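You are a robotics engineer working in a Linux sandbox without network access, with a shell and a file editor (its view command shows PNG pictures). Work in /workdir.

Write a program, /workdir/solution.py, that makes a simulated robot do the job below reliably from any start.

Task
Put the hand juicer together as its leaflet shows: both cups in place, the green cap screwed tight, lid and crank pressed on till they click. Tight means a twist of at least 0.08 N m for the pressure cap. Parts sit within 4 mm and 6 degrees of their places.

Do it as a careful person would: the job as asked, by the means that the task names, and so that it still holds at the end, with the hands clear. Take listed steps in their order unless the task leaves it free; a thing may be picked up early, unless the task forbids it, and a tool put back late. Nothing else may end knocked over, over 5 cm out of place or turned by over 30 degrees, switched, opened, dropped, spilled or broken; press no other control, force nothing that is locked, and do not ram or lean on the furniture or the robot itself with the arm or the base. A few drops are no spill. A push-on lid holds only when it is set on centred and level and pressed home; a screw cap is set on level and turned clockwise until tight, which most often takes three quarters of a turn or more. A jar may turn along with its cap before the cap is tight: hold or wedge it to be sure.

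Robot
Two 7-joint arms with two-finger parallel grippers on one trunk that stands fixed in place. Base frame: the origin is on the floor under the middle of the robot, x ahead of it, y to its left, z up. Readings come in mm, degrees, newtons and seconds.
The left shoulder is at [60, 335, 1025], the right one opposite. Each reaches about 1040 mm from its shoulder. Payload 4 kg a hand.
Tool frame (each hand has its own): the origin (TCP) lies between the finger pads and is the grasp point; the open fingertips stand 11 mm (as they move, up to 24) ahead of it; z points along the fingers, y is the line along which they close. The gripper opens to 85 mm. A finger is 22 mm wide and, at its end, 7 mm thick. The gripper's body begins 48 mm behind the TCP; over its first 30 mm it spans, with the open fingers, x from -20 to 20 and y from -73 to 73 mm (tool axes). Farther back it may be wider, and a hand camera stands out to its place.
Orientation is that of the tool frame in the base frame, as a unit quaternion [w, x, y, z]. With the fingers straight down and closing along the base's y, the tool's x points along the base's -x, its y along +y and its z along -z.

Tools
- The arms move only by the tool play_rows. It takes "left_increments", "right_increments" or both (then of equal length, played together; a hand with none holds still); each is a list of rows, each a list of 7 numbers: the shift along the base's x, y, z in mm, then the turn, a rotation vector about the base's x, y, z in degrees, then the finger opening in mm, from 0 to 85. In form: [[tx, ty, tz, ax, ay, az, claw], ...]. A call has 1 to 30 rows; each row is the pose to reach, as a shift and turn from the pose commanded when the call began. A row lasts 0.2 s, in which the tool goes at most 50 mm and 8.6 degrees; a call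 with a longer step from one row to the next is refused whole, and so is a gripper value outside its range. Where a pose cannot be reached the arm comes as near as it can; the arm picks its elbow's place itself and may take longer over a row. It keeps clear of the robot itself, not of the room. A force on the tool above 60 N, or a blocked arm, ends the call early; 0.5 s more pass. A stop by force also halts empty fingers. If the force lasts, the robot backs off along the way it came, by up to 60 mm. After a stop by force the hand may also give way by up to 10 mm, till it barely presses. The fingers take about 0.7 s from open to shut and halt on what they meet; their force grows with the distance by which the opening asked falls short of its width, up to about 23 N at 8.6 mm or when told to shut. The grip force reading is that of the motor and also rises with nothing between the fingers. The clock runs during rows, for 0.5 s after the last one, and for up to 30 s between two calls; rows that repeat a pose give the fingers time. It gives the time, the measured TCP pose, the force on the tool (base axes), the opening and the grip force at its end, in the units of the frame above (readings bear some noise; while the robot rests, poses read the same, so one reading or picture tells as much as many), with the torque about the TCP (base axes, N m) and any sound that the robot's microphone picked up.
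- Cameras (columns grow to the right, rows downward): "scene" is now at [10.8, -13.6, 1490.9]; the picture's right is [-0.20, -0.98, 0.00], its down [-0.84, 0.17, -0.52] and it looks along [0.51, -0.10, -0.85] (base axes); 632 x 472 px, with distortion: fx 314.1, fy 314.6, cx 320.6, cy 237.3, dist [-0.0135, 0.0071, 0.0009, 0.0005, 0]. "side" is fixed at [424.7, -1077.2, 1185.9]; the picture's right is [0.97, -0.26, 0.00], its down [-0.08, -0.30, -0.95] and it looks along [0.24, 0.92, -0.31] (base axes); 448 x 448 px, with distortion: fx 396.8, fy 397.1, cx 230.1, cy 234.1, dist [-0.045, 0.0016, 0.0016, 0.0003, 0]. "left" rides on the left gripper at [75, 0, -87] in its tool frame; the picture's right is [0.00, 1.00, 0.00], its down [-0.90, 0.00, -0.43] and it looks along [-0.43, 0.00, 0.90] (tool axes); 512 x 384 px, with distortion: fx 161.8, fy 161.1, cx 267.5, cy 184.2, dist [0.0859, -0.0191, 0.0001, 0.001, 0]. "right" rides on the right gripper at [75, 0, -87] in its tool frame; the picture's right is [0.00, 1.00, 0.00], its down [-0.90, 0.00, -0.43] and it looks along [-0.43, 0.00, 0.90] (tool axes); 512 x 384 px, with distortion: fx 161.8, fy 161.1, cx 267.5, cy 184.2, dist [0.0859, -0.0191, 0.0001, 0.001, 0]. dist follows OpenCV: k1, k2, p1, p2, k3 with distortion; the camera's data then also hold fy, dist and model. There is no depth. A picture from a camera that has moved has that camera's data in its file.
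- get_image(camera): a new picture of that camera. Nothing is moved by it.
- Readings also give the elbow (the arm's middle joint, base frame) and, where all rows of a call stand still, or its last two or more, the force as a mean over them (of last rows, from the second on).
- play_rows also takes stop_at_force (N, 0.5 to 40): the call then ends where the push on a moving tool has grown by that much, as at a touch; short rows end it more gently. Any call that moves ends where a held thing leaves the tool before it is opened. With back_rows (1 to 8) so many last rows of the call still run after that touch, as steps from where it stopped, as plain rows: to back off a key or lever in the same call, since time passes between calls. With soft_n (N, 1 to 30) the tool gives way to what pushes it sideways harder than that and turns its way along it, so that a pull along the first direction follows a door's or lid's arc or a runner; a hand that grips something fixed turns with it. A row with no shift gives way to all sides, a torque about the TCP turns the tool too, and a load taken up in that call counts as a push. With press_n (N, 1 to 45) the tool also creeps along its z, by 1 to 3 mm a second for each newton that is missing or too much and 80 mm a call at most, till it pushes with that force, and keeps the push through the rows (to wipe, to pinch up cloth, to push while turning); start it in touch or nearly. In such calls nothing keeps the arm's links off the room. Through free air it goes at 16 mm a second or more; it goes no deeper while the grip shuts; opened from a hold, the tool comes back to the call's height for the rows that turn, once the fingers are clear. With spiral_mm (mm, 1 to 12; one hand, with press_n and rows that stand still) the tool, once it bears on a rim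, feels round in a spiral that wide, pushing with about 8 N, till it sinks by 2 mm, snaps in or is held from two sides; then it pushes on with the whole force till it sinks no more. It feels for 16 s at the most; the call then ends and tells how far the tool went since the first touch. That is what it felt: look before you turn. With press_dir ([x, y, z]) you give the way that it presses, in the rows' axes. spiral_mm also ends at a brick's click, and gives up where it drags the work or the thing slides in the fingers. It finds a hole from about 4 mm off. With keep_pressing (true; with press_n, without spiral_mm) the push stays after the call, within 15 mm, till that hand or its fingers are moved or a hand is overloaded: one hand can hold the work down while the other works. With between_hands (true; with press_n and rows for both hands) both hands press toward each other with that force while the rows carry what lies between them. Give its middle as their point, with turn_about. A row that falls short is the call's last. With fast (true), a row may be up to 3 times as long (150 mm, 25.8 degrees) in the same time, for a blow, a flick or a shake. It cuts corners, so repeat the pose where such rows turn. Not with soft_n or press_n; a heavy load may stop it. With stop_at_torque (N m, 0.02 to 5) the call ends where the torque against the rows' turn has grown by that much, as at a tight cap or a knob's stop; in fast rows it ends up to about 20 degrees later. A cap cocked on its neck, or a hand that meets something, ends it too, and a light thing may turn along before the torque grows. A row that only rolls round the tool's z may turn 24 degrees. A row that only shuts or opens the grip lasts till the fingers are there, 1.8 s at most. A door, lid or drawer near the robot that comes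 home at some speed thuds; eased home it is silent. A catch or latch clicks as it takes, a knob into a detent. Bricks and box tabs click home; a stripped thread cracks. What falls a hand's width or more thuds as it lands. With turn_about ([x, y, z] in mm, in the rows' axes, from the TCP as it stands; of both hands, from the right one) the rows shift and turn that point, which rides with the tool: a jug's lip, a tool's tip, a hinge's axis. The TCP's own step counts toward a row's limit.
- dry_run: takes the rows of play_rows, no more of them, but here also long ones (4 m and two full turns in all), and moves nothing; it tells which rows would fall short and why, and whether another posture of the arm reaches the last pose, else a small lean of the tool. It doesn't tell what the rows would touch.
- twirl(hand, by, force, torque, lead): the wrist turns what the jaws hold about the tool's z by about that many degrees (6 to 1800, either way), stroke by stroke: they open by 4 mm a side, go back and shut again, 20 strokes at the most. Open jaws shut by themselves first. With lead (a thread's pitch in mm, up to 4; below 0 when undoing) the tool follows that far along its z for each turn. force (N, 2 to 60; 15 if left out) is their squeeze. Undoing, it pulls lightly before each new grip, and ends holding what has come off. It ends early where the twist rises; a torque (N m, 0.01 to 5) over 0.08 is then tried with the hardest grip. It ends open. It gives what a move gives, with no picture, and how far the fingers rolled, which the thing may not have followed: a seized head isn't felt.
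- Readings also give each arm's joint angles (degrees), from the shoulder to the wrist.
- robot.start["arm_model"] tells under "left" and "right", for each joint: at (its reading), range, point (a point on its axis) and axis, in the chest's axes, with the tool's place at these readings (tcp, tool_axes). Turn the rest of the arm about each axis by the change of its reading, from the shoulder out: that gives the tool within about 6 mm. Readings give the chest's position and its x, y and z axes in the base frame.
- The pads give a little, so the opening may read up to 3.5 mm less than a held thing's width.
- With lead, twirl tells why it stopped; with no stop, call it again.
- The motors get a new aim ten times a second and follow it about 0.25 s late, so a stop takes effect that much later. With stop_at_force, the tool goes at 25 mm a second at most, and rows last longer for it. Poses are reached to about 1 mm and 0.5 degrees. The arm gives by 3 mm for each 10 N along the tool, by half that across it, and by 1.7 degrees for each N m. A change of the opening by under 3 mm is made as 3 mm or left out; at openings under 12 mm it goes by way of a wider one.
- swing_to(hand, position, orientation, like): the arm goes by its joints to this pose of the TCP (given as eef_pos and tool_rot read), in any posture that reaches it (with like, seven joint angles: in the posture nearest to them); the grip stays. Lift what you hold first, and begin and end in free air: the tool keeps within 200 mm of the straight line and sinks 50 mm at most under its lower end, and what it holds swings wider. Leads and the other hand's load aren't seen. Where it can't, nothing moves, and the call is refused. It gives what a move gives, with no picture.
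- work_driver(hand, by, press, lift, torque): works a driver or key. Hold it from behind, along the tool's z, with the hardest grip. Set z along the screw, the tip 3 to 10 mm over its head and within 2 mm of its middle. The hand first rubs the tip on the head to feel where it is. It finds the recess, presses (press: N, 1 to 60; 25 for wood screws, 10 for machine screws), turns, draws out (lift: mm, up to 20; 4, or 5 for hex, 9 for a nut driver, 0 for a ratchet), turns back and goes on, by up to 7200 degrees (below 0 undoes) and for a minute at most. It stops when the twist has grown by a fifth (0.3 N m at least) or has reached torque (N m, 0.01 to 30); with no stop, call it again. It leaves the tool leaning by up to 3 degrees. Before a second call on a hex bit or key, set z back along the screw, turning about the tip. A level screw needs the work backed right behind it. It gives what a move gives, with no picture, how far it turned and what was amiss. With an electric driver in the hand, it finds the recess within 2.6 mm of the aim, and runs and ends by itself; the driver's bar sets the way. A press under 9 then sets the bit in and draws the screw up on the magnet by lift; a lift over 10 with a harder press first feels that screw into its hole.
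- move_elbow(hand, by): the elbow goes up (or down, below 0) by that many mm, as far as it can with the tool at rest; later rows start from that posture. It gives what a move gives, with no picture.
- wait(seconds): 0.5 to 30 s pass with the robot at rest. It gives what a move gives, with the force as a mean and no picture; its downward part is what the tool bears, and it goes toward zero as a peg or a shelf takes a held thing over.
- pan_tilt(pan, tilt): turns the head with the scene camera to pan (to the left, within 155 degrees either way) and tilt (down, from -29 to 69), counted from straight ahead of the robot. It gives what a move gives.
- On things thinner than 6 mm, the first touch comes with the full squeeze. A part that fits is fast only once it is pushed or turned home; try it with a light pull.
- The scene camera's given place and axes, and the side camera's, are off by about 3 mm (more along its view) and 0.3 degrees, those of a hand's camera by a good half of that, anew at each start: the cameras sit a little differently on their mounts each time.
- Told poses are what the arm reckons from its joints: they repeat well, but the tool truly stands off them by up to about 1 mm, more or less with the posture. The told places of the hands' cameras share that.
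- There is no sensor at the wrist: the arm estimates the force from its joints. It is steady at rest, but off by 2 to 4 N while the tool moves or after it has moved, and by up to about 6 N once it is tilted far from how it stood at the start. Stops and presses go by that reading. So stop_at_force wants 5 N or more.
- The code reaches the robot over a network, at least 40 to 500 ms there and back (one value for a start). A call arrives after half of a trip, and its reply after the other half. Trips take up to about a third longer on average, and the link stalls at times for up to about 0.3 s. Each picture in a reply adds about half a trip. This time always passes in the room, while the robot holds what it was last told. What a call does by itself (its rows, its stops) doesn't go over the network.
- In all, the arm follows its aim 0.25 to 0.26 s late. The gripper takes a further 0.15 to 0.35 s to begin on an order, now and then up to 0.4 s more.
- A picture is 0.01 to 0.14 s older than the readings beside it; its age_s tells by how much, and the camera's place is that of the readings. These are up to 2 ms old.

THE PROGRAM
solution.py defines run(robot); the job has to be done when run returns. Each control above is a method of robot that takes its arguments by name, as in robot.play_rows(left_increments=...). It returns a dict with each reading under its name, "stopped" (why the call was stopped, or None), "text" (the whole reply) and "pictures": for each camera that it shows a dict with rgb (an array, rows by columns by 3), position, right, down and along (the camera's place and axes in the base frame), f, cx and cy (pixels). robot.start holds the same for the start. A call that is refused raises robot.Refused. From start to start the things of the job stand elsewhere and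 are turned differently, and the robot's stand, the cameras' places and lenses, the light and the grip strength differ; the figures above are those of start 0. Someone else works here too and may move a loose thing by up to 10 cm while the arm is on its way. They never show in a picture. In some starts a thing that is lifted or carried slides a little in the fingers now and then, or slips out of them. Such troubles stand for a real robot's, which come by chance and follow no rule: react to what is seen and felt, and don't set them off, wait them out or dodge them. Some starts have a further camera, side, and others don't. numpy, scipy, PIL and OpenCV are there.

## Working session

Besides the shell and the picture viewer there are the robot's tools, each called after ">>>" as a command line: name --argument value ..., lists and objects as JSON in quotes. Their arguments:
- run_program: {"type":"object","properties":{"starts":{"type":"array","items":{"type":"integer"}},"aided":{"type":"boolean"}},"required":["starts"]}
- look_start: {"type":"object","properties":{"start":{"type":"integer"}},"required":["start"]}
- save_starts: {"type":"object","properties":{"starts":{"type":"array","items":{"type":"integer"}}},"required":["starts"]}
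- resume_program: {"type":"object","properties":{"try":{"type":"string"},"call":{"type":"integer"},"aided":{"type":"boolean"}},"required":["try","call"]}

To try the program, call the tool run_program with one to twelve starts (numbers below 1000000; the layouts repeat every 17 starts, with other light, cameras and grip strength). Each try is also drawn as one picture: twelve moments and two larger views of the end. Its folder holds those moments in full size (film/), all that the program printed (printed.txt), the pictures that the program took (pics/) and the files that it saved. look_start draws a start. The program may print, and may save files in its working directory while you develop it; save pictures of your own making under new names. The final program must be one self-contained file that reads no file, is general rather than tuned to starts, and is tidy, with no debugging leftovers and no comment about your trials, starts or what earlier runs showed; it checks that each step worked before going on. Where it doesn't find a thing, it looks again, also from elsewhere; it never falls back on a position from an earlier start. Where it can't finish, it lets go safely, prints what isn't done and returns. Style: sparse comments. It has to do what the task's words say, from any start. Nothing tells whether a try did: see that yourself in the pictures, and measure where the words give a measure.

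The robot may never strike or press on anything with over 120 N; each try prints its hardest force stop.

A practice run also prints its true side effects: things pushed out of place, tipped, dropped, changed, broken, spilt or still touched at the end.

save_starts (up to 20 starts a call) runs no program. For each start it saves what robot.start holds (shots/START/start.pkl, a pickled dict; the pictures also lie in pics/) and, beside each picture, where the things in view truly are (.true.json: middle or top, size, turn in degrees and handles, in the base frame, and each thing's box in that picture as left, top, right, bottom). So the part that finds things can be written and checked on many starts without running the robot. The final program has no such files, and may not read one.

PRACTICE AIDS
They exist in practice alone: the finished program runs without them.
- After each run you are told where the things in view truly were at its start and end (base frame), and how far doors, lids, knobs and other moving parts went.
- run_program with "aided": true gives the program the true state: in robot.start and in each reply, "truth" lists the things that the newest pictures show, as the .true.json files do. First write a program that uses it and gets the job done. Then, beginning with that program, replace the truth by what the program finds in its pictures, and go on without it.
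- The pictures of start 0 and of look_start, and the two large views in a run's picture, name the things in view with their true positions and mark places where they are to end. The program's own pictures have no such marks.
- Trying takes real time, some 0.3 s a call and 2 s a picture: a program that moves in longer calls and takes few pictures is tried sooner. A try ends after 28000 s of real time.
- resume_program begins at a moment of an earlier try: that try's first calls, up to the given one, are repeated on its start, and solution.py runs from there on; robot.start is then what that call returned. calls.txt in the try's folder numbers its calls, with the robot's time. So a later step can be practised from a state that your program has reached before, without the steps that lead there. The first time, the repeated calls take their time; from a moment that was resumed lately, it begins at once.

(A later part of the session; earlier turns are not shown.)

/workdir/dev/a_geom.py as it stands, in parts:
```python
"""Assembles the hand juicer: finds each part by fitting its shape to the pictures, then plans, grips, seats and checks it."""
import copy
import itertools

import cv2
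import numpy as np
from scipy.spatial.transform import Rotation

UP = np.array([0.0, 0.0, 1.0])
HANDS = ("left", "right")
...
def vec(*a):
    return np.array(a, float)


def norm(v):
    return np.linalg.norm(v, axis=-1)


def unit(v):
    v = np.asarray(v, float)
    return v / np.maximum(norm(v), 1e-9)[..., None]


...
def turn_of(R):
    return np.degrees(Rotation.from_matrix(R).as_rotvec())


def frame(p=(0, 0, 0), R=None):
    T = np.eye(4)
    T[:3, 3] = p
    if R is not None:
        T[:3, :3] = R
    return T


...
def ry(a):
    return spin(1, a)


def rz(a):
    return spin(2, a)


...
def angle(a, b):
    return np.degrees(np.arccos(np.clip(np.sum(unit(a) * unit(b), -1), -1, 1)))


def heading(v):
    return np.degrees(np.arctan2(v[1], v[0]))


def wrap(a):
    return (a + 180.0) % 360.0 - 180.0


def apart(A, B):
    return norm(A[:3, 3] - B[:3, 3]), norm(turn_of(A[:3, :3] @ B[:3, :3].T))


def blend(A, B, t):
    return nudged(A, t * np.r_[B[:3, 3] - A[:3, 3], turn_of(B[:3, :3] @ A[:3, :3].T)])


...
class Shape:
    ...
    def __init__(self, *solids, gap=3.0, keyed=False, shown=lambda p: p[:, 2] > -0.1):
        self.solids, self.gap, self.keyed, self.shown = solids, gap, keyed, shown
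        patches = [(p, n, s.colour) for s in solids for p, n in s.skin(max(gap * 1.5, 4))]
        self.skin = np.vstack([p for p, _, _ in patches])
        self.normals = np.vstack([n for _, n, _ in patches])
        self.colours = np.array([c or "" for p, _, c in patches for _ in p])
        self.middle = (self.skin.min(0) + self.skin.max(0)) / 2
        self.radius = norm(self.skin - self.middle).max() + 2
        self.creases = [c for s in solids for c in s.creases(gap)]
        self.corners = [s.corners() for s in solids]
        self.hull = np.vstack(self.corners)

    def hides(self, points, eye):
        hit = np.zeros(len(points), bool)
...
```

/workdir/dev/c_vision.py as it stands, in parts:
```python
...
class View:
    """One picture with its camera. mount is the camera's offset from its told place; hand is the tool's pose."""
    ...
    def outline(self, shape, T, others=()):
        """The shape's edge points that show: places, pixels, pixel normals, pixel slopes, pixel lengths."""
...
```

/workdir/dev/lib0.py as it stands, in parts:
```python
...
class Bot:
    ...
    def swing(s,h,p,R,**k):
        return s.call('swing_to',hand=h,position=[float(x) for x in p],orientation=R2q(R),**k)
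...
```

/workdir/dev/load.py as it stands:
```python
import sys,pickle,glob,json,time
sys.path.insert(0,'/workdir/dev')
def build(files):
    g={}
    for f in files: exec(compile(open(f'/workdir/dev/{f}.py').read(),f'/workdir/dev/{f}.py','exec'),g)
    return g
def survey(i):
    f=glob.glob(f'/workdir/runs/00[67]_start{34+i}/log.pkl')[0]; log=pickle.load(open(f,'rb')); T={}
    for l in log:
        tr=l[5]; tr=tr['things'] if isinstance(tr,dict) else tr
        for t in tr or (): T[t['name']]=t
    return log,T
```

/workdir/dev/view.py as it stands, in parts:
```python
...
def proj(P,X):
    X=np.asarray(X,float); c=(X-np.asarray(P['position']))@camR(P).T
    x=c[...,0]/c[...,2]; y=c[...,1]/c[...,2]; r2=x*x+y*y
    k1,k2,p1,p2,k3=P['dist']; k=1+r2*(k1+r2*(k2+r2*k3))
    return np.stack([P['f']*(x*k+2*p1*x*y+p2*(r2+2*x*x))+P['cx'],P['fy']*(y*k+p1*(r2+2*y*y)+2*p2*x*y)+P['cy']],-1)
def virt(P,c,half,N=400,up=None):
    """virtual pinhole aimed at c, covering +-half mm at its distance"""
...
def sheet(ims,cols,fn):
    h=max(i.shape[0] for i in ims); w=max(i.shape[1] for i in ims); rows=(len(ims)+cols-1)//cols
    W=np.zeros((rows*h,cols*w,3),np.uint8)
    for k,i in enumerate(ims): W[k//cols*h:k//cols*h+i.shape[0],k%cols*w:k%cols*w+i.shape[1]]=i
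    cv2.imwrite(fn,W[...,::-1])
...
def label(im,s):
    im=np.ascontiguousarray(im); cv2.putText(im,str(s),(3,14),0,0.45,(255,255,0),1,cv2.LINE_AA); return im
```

View /workdir/start0/pics/000_scene.png

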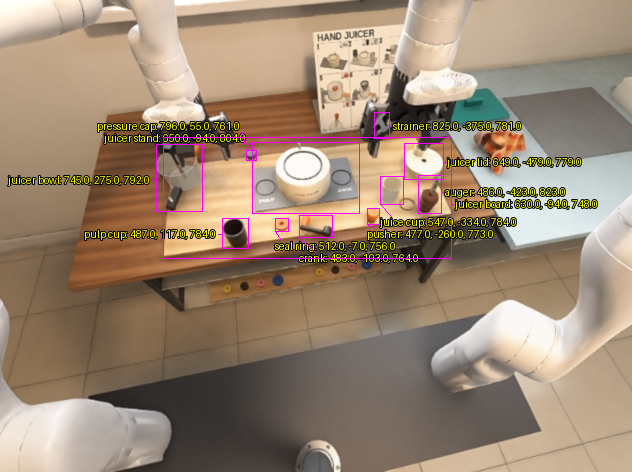

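```bash
cd /workdir/dev; time python3 tfind.py; cat ../shots/3/pics/000_scene.true.json | head -c 3000
```

```text
0: stand 0.69 5.0/y-0.5!! board 0.43 2.3 leaf 0.70 [2. 0. 0.] 0 2s
   bowl 32(6) 1.6/y0.1| lid 59(7) 0.6/y0.1| strai 42(18) 1.2/t51:51| pulp  40(22) 0.5| auger 34(30) 2.1/t1:0| crank 44(17) 1.2/t85:85| pushe 47(14) 0.6| seal 58(28) 0.6| cap 45(15) 1.4/t2:0| juice 44(34) 0.9| 24s
1: stand 0.66 4.4/y0.6!! board 0.52 2.9 leaf 0.64 [7. 0. 0.] -0 3s
   bowl 33(8) 1.3/y-0.2| lid 60(12) 1.0/y0.2| strai 48(16) 1.6/t71:71| pulp  43(41) 0.9| auger 45(13) 0.6| crank 48(24) 0.9/t85:85| pushe 51(12) 0.7| seal 57(7) 0.4| cap 42(28) 1.1| juice 64(33) 1.4| 23s
2: stand 0.67 1.0/y-0.2 board 0.55 105.4!! leaf 0.69 [ 3. -0.  0.] 0 3s
   bowl 39(6) 1.0/t0:0/y-0.4| lid 66(13) 1.2/y-3.3| strai 61(25) 1.0| pulp  55(43) 0.2| auger 43(24) 1.5/t1:0| crank 56(16) 2.4/t85:86| pushe 41(19) 9.2/t1:0!!| seal 65(21) 0.8| cap 57(37) 2.7/t1:0| juice 50(37) 1.1| 23s
3: stand 0.67 1.1/y-0.1 board 0.59 2.0 leaf 0.59 [ 3. -0.  0.] -0 3s
   bowl 39(10) 1.8/y-0.4| lid 32(11) 11.3/t0:13!!| strai 33(33) 463.1/t49:70!!| pulp  60(20) 0.8| auger 42(21) 0.8| crank 60(17) 1.1/t88:86| pushe 63(18) 0.6| seal 79(6) 0.5| cap 51(50) 0.4/t89:90| juice 54(48) 0.4/t87:88| 24s
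4: stand 0.71 0.9/y-0.4 board 0.59 2.1 leaf 0.65 [20. -1.  0.] -0 3s
   bowl 37(7) 1.1/t1:0/y0.4| lid 66(12) 0.9/y-0.5| strai 27(21) 727.5/t47:70!!| pulp  57(18) 0.4| auger 44(24) 1.1| crank 54(22) 0.6/t87:88| pushe 63(16) 1.1| seal 66(15) 0.4| cap 58(30) 0.4| juice 47(29) 0.7| 25s
5: stand 0.68 1.2/y0.4 board 0.66 5.2!! leaf 0.62 [16.  2.  0.] -0 3s
   bowl 38(8) 4.6/t3:0/y0.3!!| lid 58(11) 0.9/y1.9| strai 57(18) 0.8| pulp  44(32) 0.9| auger 37(21) 1.7| crank 49(21) 1.5/t85:86| pushe 46(15) 1.6/t1:0| seal 50(12) 2.2/t1:0| cap 52(0) 2.2/t7:0| juice 53(26) 1.0| 24s
6: stand 0.67 1.1/y0.3 board 0.56 2.4 leaf 0.56 [2. 0. 0.] -0 3s
   bowl 30(7) 1.6/y-0.4| lid 70(10) 0.7/y0.7| strai 61(18) 0.3| pulp  55(18) 0.2| auger 47(26) 0.8| crank 51(16) 1.5/t85:86| pushe 53(16) 0.5| seal 53(29) 0.3/t32:32| cap 61(25) 0.2| juice 55(0) 0.7| 21s
7: stand 0.63 1.0/y0.3 board 0.57 2.3 leaf 0.66 [10. -2.  0.] 0 3s
   bowl 30(10) 1.5/y0.2| lid 59(9) 0.7/y1.3| strai 62(25) 0.3| pulp  44(40) 0.3| auger 34(27) 9.1/t1:0!!| crank 43(19) 0.9/t113:116| pushe 59(14) 0.9| seal 53(11) 0.6| cap 56(41) 0.6| juice 44(35) 0.8| 22s
8: stand 0.64 1.4/y-0.5 board 0.52 2.4 leaf 0.64 [0. 0. 0.] -0 3s
   bowl 37(0) 1.8/y-0.2| lid 65(13) 0.6/y-0.1| strai 57(13) 0.9| pulp  56(25) 1.1| auger 43(24) 0.5| crank 49(16) 1.1/t85:85| pushe 60(15) 0.7| seal 53(34) 0.4| cap 61(24) 0.8| juice 15(15) 373.0/t92:88!!| 23s
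9: stand 0.71 1.1/y0.3 board 0.51 169.7!! leaf 0.66 [2. 1. 0.] -0 3s
   bowl 35(21) 3.0/t0:0/y0.0| lid 69(16) 0.8/y-1.1| strai 62(27) 0.6| pulp  58(41) 0.5/t0:0| auger 42(12) 0.6| crank 65(21) 1.0/y0.3| pushe 63(15) 0.8| seal 66(6) 0.5| cap 50(28) 1.5/t8:0| juice 43(39) 469.7/t87:0!!| 23s
10: stand 0.66 1.5/y0.3 board 0.60 2.1 leaf 0.66 [9. 3. 0.] 0 2s
   bowl 24(11) 1.4/y0.2| lid 30(9) 10.4/t0:12!!| strai 61(17) 0.9| pulp  40(39) 651.1/t85:0!!| auger 38(32) 0.3| crank 17(15) 74.8/t100:105!!| pushe 44(21) 0.9| seal 23(23) 441.1/t33:22!!| cap 51(31) 1.4/t3:0| juice 0(0) ?| 22s
11: stand 0.70 1.0/y0.4 board 0.57 2.1 leaf 0.68 [2. 1. 0.] -0 3s
   bowl 37(8) 1.6/y-0.3| lid 65(9) 0.8/y1.4| strai 20(19) 731.6/t66:70!!| pulp  55(20) 0.3| auger 38(30) 0.8/t2:0| crank 52(17) 1.1/t80:80| pushe 57(16) 0.8| seal 73(0) 1.4| cap 51(25) 0.8| juice 22(21) 369.0/t85:0!!| 21s
12: stand 0.64 4.7/y-0.8!! board 0.47 3.3 leaf 0.66 [7. 2. 0.] 0 3s
   bowl 34(8) 3.4/t2:0/y0.2| lid 59(14) 1.3/y1.7| strai 59(25) 1.2| pulp  48(38) 1.1| auger 40(26) 1.4/t3:0| crank 37(19) 2.4/t96:103| pushe 49(15) 2.2/t3:0| seal 41(16) 5.7/t18:0!!| cap 52(31) 2.7/t8:0| juice 49(28) 2.5| 24s
13: stand 0.66 4.4/y0.1!! board 0.52 9.4!! leaf 0.71 [3. 8. 0.] 2 3s
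   bowl 35(9) 1.4/y-0.4| lid 58(10) 1.9/t9:9| strai 64(38) 0.9| pulp  48(32) 1.8| auger 37(26) 0.4| crank 49(30) 1.1/t87:86| pushe 46(19) 1.3| seal 59(33) 0.2/t4:0| cap 52(35) 0.3| juice 39(34) 261.5/t90:0!!| 20s
14: stand 0.65 1.1/y0.3 board 0.55 2.2 leaf 0.57 [21. -1.  0.] -1 2s
   bowl 37(7) 2.0/y-0.4| lid 65(10) 0.9/y-0.3| strai 54(14) 0.4| pulp  60(48) 1.3/t87:88| auger 43(23) 0.4| crank 54(19) 1.6/t91:90| pushe 53(15) 0.6| seal 72(8) 0.8| cap 46(46) 0.6/t90:90| juice 45(33) 0.2| 22s
15: stand 0.70 0.9/y0.4 board 0.62 131.1!! leaf 0.72 [3. 1. 0.] 0 2s
   bowl 41(8) 1.6/t1:0/y-0.3| lid 67(11) 0.7/y-0.1| strai 68(23) 0.2| pulp  62(41) 0.3| auger 40(15) 0.2| crank 32(21) 12.6/t90:86!!| pushe 61(23) 0.5| seal 71(15) 0.4| cap 56(26) 0.4| juice 41(40) 367.9/t92:0!!| 24s
16: stand 0.65 1.2/y-0.1 board 0.55 2.0 leaf 0.65 [14. -1.  0.] 0 3s
   bowl 26(7) 1.0/y0.1| lid 33(10) 8.1/t5:10!!| strai 69(14) 0.5| pulp  57(36) 0.6| auger 46(25) 1.1| crank 53(26) 0.7/t86:86| pushe 53(13) 1.8| seal 65(14) 0.8| cap 48(32) 0.6| juice 51(48) 424.4/t93:0!!| 24s
{"time_s": 0.0, "things": [{"name": "juicer stand", "centre": [494.0, -13.0, 804.0], "size": [310.0, 170.0, 104.0], "yaw": -90.0, "tilt": 0, "foot_top_z": [752.0, 856.0], "box": [268, 208, 361, 266]}, {"name": "juice cup", "centre": [708.0, -153.0, 767.0], "size": [57.0, 57.0, 64.0], "yaw": 105.0, "tilt": 88, "foot_top_z": [732.0, 801.0], "box": [339, 182, 355, 203]}, {"name": "juicer bowl", "centre": [498.0, 339.0, 792.0], "size": [256.0, 135.0, 80.0], "yaw": -170.0, "tilt": 0, "foot_top_z": [752.0, 832.0], "box": [183, 215, 232, 280]}, {"name": "seal ring", "centre": [665.0, -77.0, 744.0], "size": [40.0, 40.0, 9.0], "yaw": 115.0, "tilt": 0, "foot_top_z": [740.0, 749.0], "box": [323, 201, 334, 210]}, {"name": "auger", "centre": [492.0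, -234.0, 823.0], "size": [55.0, 55.0, 142.0], "yaw": 161.0, "tilt": 0, "foot_top_z": [752.0, 894.0], "box": [372, 213, 387, 243]}, {"name": "strainer", "centre": [707.0, -286.0, 775.0], "size": [92.0, 92.0, 72.0], "yaw": -109.0, "tilt": 70, "foot_top_z": [701.0, 848.0], "box": [369, 176, 392, 201]}, {"name": "pulp cup", "centre": [313.0, 196.0, 784.0], "size": [57.0, 57.0, 64.0], "yaw": -157.0, "tilt": 0, "foot_top_z": [752.0, 816.0], "box": [234, 278, 258, 303]}, {"name": "pusher", "centre": [353.0, -72.0, 773.0], "size": [34.0, 33.0, 43.0], "yaw": 121.0, "tilt": 0, "foot_top_z": [752.0, 795.0], "box": [330, 268, 341, 281]}, {"name": "juicer lid", "centre": [430.0, -432.0, 778.0], "size": [118.0, 118.0, 54.0], "yaw": -132.0, "tilt": 13, "foot_top_z": [733.0, 822.0], "box": [420, 233, 456, 266]}, {"name": "crank", "centre": [349.0, 60.0, 765.0], "size": [27.0, 93.0, 42.0], "yaw": -64.0, "tilt": 86, "foot_top_z": [746.0, 783.0], "box": [280, 269, 308, 291]}, {"name": "pressure cap", "centre": [661.0, 158.0, 755.0], "size": [30.0, 29.0, 18.0], "yaw": -93.0, "tilt": 90, "foot_top_z": [734.0, 775.0], "box": [264, 204, 272, 212]}, {"name": "juicer board", "centre": [474.0, -13.0, 748.0], "size": [820.0, 330.0, 17.0], "yaw": -90.0, "tilt": 0, "foot_top_z": [740.0, 757.0], "box": [183, 206, 446, 302]}, {"name": "juicer leaflet", "centre": [853.0, -239.0, 873.0], "size": [420.0, 193.0, 265.0], "yaw": -89.0, "tilt": 0, "foot_top_z": [740.0, 1005.0], "box": [312, 105, 418, 191]}]}
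real	3m25.921s
user	6m28.200s
sys	0m0.450s
```

```bash
cd /workdir/dev; cat > tshow.py <<'E'
import os; os.environ['OMP_NUM_THREADS']=os.environ['OPENBLAS_NUM_THREADS']='1'
from load import *
globals().update(build(['a_geom','b_hand','b_parts','c_vision','e_find']))
from view import sheet,label
def drawworld(v,rgb,poses,k=1.0,only=None):
    im=cv2.resize(np.ascontiguousarray(rgb),None,fx=k,fy=k,interpolation=cv2.INTER_CUBIC)
    for n,T in poses.items():
        if only and n not in only: continue
        uv=v.outline(SHAPES[n],T)[1]
        for u in uv[::2]: cv2.circle(im,(int((u[0]+.5)*k*16),int((u[1]+.5)*k*16)),9,(0,255,255),-1,cv2.LINE_AA,4)
    return im
if __name__=='__main__':
    i=int(sys.argv[1]); log,T=survey(i); poses,M=pickle.load(open(f'world{i}.pkl','rb'))
    ims=[label(drawworld(View(l[2],M[l[1]],l[3]),l[2]['rgb'],poses,1.0)[:384,:512],k) for k,l in enumerate(log[:9])]
    sheet(ims,3,'/workdir/pics/s.png')
    for n,t in T.items(): print(n,t['centre'],t['tilt'],t['yaw'])
E
python3 tshow.py 10
```

```text
juicer stand [564.0, -19.0, 804.0] 0 -90.0
juice cup [425.0, -219.0, 784.0] 0 -90.0
juicer bowl [579.0, 374.0, 792.0] 0 78.0
seal ring [366.0, 103.0, 752.0] 22 -108.0
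auger [417.0, -390.0, 823.0] 0 -36.0
strainer [707.0, -289.0, 788.0] 0 -7.0
pulp cup [389.0, 190.0, 784.0] 0 114.0
pusher [540.0, -215.0, 773.0] 0 -81.0
juicer lid [591.0, -440.0, 777.0] 12 -90.0
crank [358.0, -13.0, 758.0] 105 -165.0
pressure cap [686.0, 42.0, 761.0] 0 110.0Traceback (most recent call last):
  File "/workdir/dev/tshow.py", line 16, in <module>
    for n,t in T.items(): print(n,t['centre'],t['tilt'],t['yaw'])
                                              ~^^^^^^^^
KeyError: 'tilt'
```

View /workdir/pics/s.png

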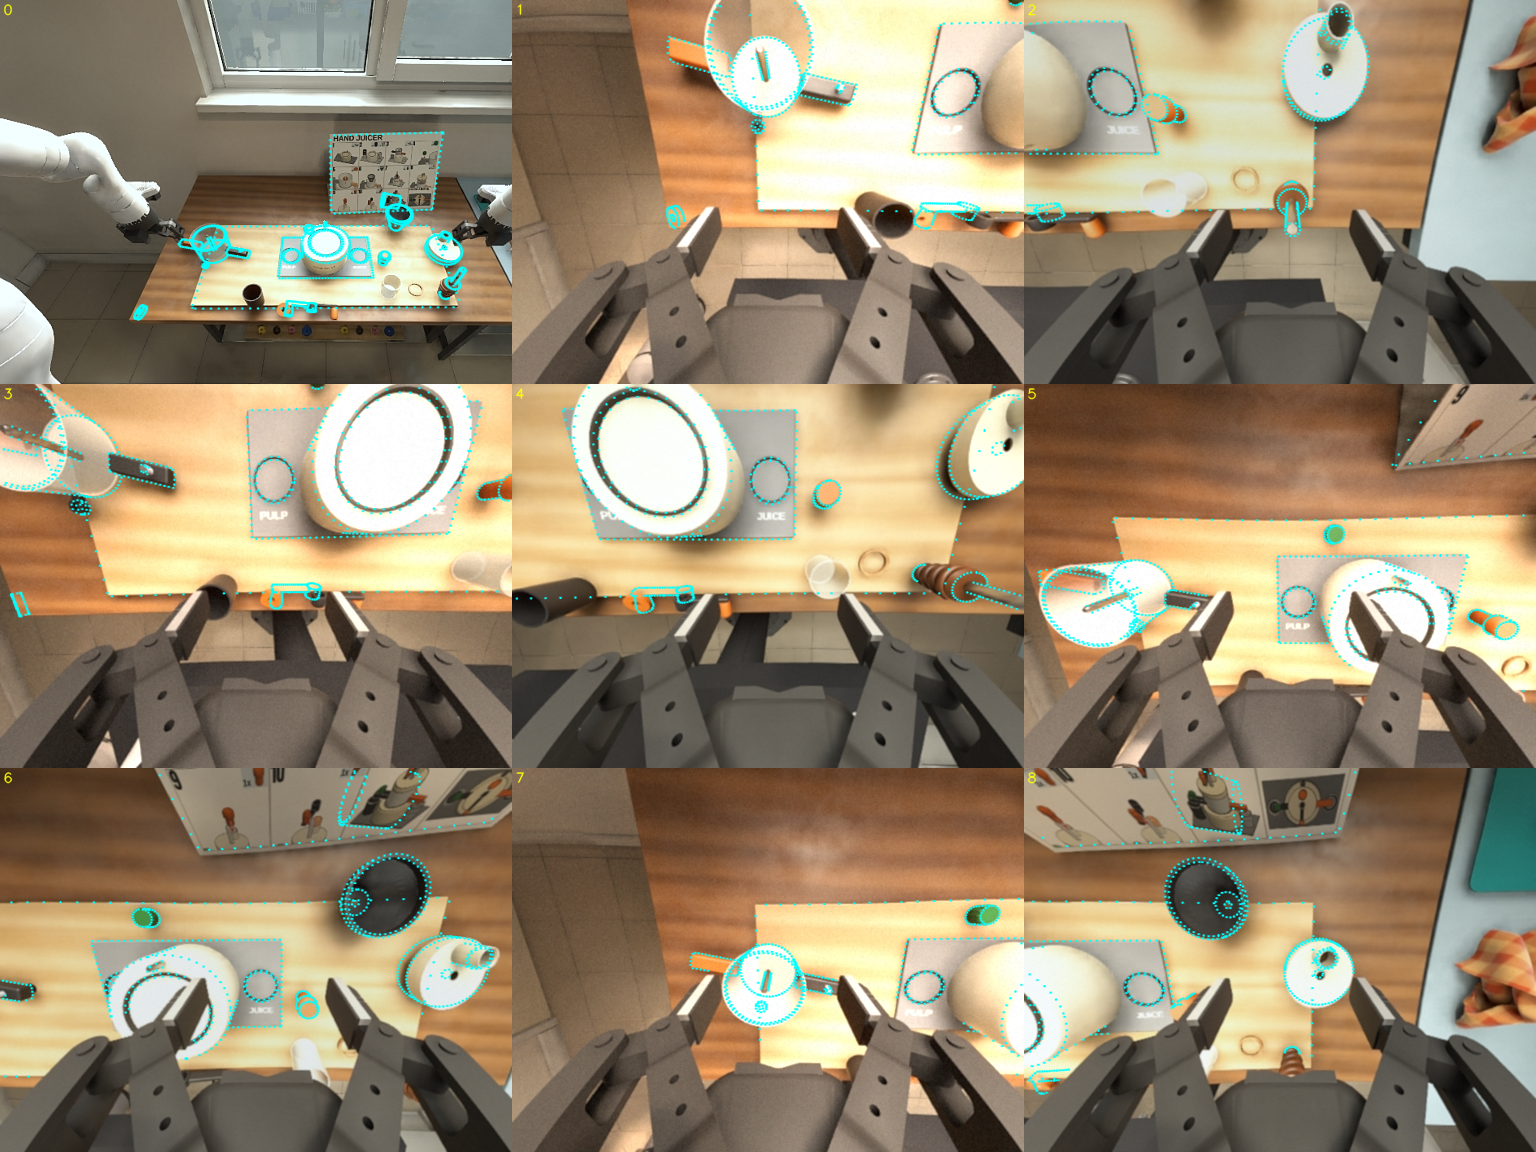

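```bash
cd /workdir/dev; cat > /tmp/a.py <<'E'
from load import *
import numpy as np
for i in range(17):
    log,T=survey(i); s,b=T['juicer stand'],T['juicer board']
    first={}
    mv=[]
    for l in log:
        tr=l[5]; tr=tr['things'] if isinstance(tr,dict) else tr
        for t in tr or ():
            first.setdefault(t['name'],t)
    for n in T:
        d=np.linalg.norm(np.array(T[n]['centre'])-first[n]['centre'])
        if d>1.5: mv.append((n,round(d)))
    print(i,s['centre'][:2],s['yaw'],np.array(b['centre'])-s['centre'],b['yaw'],b['size'],mv)
E
PYTHONPATH=. python3 /tmp/a.py; grep -l dry_run *.py; grep -rh -i "dry" ../runs/00[1-5]*/printed.txt | head -5; python3 - <<'E'
import pickle
s=pickle.load(open('/workdir/shots/0/start.pkl','rb'))
print(s.keys()); m=s['arm_model']['left']
for k,v in m.items(): print(k,v)
E
```

```text
0 [650.0, -94.0] -91.0 [-20.   0. -56.] -91.0 [820.0, 330.0, 17.0] []
1 [660.0, -59.0] -94.0 [-20.   2. -56.] -94.0 [820.0, 330.0, 17.0] []
2 [617.0, -75.0] -91.0 [-20.   1. -56.] -91.0 [820.0, 330.0, 17.0] []
3 [494.0, -13.0] -90.0 [-20.   0. -56.] -90.0 [820.0, 330.0, 17.0] []
4 [509.0, 94.0] -91.0 [-20.   0. -56.] -91.0 [820.0, 330.0, 17.0] []
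5 [644.0, -48.0] -90.0 [-20.   0. -56.] -90.0 [820.0, 330.0, 17.0] []
6 [514.0, 96.0] -88.0 [-20.  -1. -56.] -88.0 [820.0, 330.0, 17.0] []
7 [569.0, -112.0] -88.0 [-20.  -1. -56.] -88.0 [820.0, 330.0, 17.0] []
8 [572.0, 29.0] -86.0 [-20.  -1. -56.] -86.0 [820.0, 330.0, 17.0] []
9 [588.0, -52.0] -90.0 [-20.   0. -56.] -90.0 [820.0, 330.0, 17.0] []
10 [564.0, -19.0] -90.0 [-20.   0. -56.] -90.0 [820.0, 330.0, 17.0] []
11 [516.0, -15.0] -87.0 [-20.  -1. -56.] -87.0 [820.0, 330.0, 17.0] []
12 [681.0, -8.0] -90.0 [-20.   0. -56.] -90.0 [820.0, 330.0, 17.0] []
13 [665.0, -21.0] 92.0 [-128.   25.  -56.] -89.0 [820.0, 330.0, 17.0] []
14 [619.0, 19.0] -87.0 [-20.  -1. -56.] -87.0 [820.0, 330.0, 17.0] []
15 [549.0, 12.0] -89.0 [-20.  -1. -56.] -89.0 [820.0, 330.0, 17.0] []
16 [611.0, 114.0] -89.0 [-20.   0. -56.] -89.0 [820.0, 330.0, 17.0] []
dict_keys(['stopped', 'text', 'time', 'left_eef_pos', 'left_tool_rot', 'left_ft_force', 'left_moment', 'left_opening', 'left_gripper_force', 'left_joint angles', 'left_elbow', 'right_eef_pos', 'right_tool_rot', 'right_ft_force', 'right_moment', 'right_opening', 'right_gripper_force', 'right_joint angles', 'right_elbow', 'chest position', 'chest axes', 'head pan, tilt', 'pictures', 'arm_model'])
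at [3.29, 33.06, -36.11, 71.71, 18.99, 81.07, 142.19]
range [[-175.0, 175.0], [-126.0, 126.0], [-175.0, 175.0], [2.0, 145.0], [-175.0, 175.0], [-117.0, 117.0], [-175.0, 175.0]]
point [[60.0, 330.0, -128.4], [60.3, 335.4, 0.0], [175.3, 335.1, 176.3], [286.4, 323.6, 354.7], [445.7, 192.5, 324.3], [528.2, 128.2, 307.9], [528.1, 128.0, 140.4]]
axis [[0.0, 0.0, -1.0], [0.0574, 0.9984, 0.0], [0.5446, -0.0313, 0.8381], [0.5395, 0.7782, -0.3215], [0.7806, -0.6054, -0.1554], [0.6128, 0.7902, -0.0001], [-0.0002, 0.0, -1.0]]
slides [False, False, False, False, False, False, False]
tcp [528.1, 128.0, -1.6]
tool_axes [[-1.0, -0.0003, 0.0002], [-0.0003, 1.0, 0.0], [-0.0002, 0.0, -1.0]]
```

```bash
cd /workdir/dev
python3 - <<'E'
import re
s=open('a_geom.py').read()
s=s.replace('import copy\nimport itertools\n','import copy\nimport functools\nimport itertools\nfrom collections import namedtuple\n')
s=s.replace('from scipy.spatial.transform import Rotation','from scipy.spatial import ConvexHull, cKDTree\nfrom scipy.spatial.transform import Rotation')
s=s.replace('''        self.hull = np.vstack(self.corners)
''','''        self.hull = np.vstack(self.corners)
        self.cloud = np.vstack([self.skin, self.hull] + [c[0] for c in self.creases])
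''')
s=s.replace('''def heading(v):''','''def dot(a, b):
    return np.sum(a * b, -1)


def heading(v):''')
s=s.replace("np.sum(unit(a) * unit(b), -1)","dot(unit(a), unit(b))")
open('a_geom.py','w').write(s)
E
cat > d_arm.py <<'E'


# ---------------------------------------------------------------- arms

UPPER_ARM, FOREARM, WRIST_TO_TCP, REACH = 420.8, 314.3, 309.5, 724.0
DOWN = frame(R=np.diag([-1.0, 1.0, -1.0]))
LENS = vec(75, 0, -87)


class Trouble(Exception):
    pass


def pointing(p, yaw=0.0, lean=0.0):
    """A tool pose whose camera looks toward the heading yaw, with the fingers swung that way by lean."""
    return frame(p) @ rz(yaw) @ ry(-lean) @ DOWN


class Arm:
    def __init__(self, rig, side):
        self.rig, self.side = rig, side
        self.sign = 1 if side == "left" else -1
        self.shoulder = vec(*rig.now["chest position"]) + rig.robot.start["arm_model"][side]["point"][1]
        self.home = pointing((400, 470 * self.sign, 1030), 180)
        self.grip = 85.0

    def read(self, name):
        return self.rig.now[self.side + "_" + name]

    @property
    def other(self):
        return self.rig.arms[self.side == "left"]

    @property
    def pose(self):
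        w, x, y, z = self.read("tool_rot")
        return frame(self.read("eef_pos"), Rotation.from_quat([x, y, z, w]).as_matrix())

    def forearm(self, p, z):
        """The forearm's direction for a tool at p that points along z, and the wrist's distance from the shoulder."""
        span = p - WRIST_TO_TCP * z - self.shoulder
        along, d = unit(span), np.clip(norm(span), 200, UPPER_ARM + FOREARM - 1)[..., None]
        cosine = (FOREARM ** 2 + d * d - UPPER_ARM ** 2) / (2 * FOREARM * d)
        up = unit(UP - along * along[..., 2:])
        elbow = 0.94 * up + 0.34 * self.sign * np.cross(up, along)
        return along * cosine - elbow * np.sqrt(1 - cosine ** 2), norm(span)

    def posture(self, T):
        """Stretch in mm, wrist bend and wrist roll in degrees."""
        x, z = T[..., :3, 0], T[..., :3, 2]
        fore, reach = self.forearm(T[..., :3, 3], z)
        return reach, angle(fore, z), np.degrees(np.arctan2(dot(np.cross(fore, x), z), dot(fore, x)))

    def strain(self, T):
        """How awkward the poses are; infinite beyond the arm's range."""
        reach, bend, roll = self.posture(T)
        over = np.maximum([(reach - REACH) / 40 + 1, (380 - reach) / 80, (42 - bend) / 20, (bend - 95) / 15,
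                           (np.abs(roll) - 110) / 40], 0)
        crossed = np.maximum(-self.sign * T[..., 1, 3], 0) / 300
        return np.where(over.max(0) > 1, np.inf, (over ** 2).sum(0) + crossed)

    def drawn_in(self, p, z):
        span = p - WRIST_TO_TCP * z - self.shoulder
        excess = norm(span[:2]) - np.sqrt(max(REACH ** 2 - span[2] ** 2, 1))
        return p - max(excess, 0) * unit(vec(*span[:2], 0))

    def raised(self, T, height):
        return frame(self.drawn_in(vec(*T[:2, 3], max(height, T[2, 3])), T[:3, 2]), T[:3, :3])

    def sweep(self, A, B):
        """Poses from A to B in which the wrist rolls without meeting its stop."""
        joint = self.sign * self.read("joint angles")[6]
        first, last = joint + wrap(self.posture(A)[2] - joint), self.posture(B)[2]
        count = int(max(apart(A, B)[0] / 25, angle(A[:3, 2], B[:3, 2]) / 8, abs(last - first) / 12)) + 2
        poses = []
        for t in np.linspace(0, 1, count)[1:-1]:
            between = A + t * (B - A)
            z = unit(between[:3, 2])
            p = self.drawn_in(between[:3, 3], z)
            y = unit(np.cross(z, self.forearm(p, z)[0]))
            poses.append(frame(p, np.c_[np.cross(y, z), y, z]) @ rz(first + t * (last - first)))
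        return poses + [B]


def paced(start, poses, step=45.0, swing=8.0):
    """Rows that pass evenly through poses, no longer than step and swing."""
    knots = [start] + list(poses)
    cost = np.cumsum([0] + [max(d / step, a / swing, 1e-6) for d, a in map(apart, knots, knots[1:])])
    rows = []
    for c in np.linspace(0, cost[-1], int(np.ceil(cost[-1])) + 1)[1:]:
        i = min(np.searchsorted(cost, c), len(knots) - 1)
        rows.append(blend(knots[i - 1], knots[i], (c - cost[i - 1]) / (cost[i] - cost[i - 1])))
    return rows


class Rig:
    def __init__(self, robot):
        self.robot, self.now = robot, robot.start
        self.arms = [Arm(self, side) for side in HANDS]

    def call(self, name, **options):
        self.now = getattr(self.robot, name)(**options)
        return self.now

    def play(self, paths, **options):
        """Moves the arms through their rows of poses; returns why it was stopped, if it was."""
        count = max(map(len, paths.values()))
        starts = {arm: arm.pose for arm in paths}
        for first in range(0, count, 30):
            rows = {}
            for arm, path in paths.items():
                A, part = starts[arm], [path[min(i, len(path) - 1)] for i in range(first, min(count, first + 30))]
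                rows[arm.side + "_increments"] = [
                    np.r_[T[:3, 3] - A[:3, 3], turn_of(T[:3, :3] @ A[:3, :3].T), arm.grip].tolist() for T in part]
                starts[arm] = part[-1]
            if self.call("play_rows", **rows, **options)["stopped"]:
                break
        return self.now["stopped"]

    def go(self, arm, poses, step=45.0, swing=8.0, **options):
        return self.play({arm: paced(arm.pose, poses, step, swing) + [poses[-1]]}, **options)

    def set_grip(self, arm, opening):
        arm.grip = float(np.clip(opening, 0, 85))
        self.play({arm: [arm.pose] * 2})
        return arm.read("opening")
E
cat > /tmp/b.py <<'E'
import pickle,sys
sys.path.insert(0,'/workdir/dev')
from view import *
import glob
log=pickle.load(open(glob.glob('/workdir/runs/006_start37/log.pkl')[0],'rb'))
ims=[]
for k in (1,2,3,4,5,6,7,8,9,10,11,12):
    l=log[k]
    for c in ((661,158,755),(707,-286,775),(708,-153,767)):
        u=proj(l[2],np.array([c],float))[0]
        if 15<u[0]<497 and 12<u[1]<230: ims.append((c,label(virt(l[2],c,{661:30,707:70,708:55}[c[0]],220)['rgb'],k)))
ims.sort(key=lambda t:t[0]); sheet([i for _,i in ims],6,'/workdir/pics/s.png')
E
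python3 /tmp/b.py
```

```text
(no output)
```

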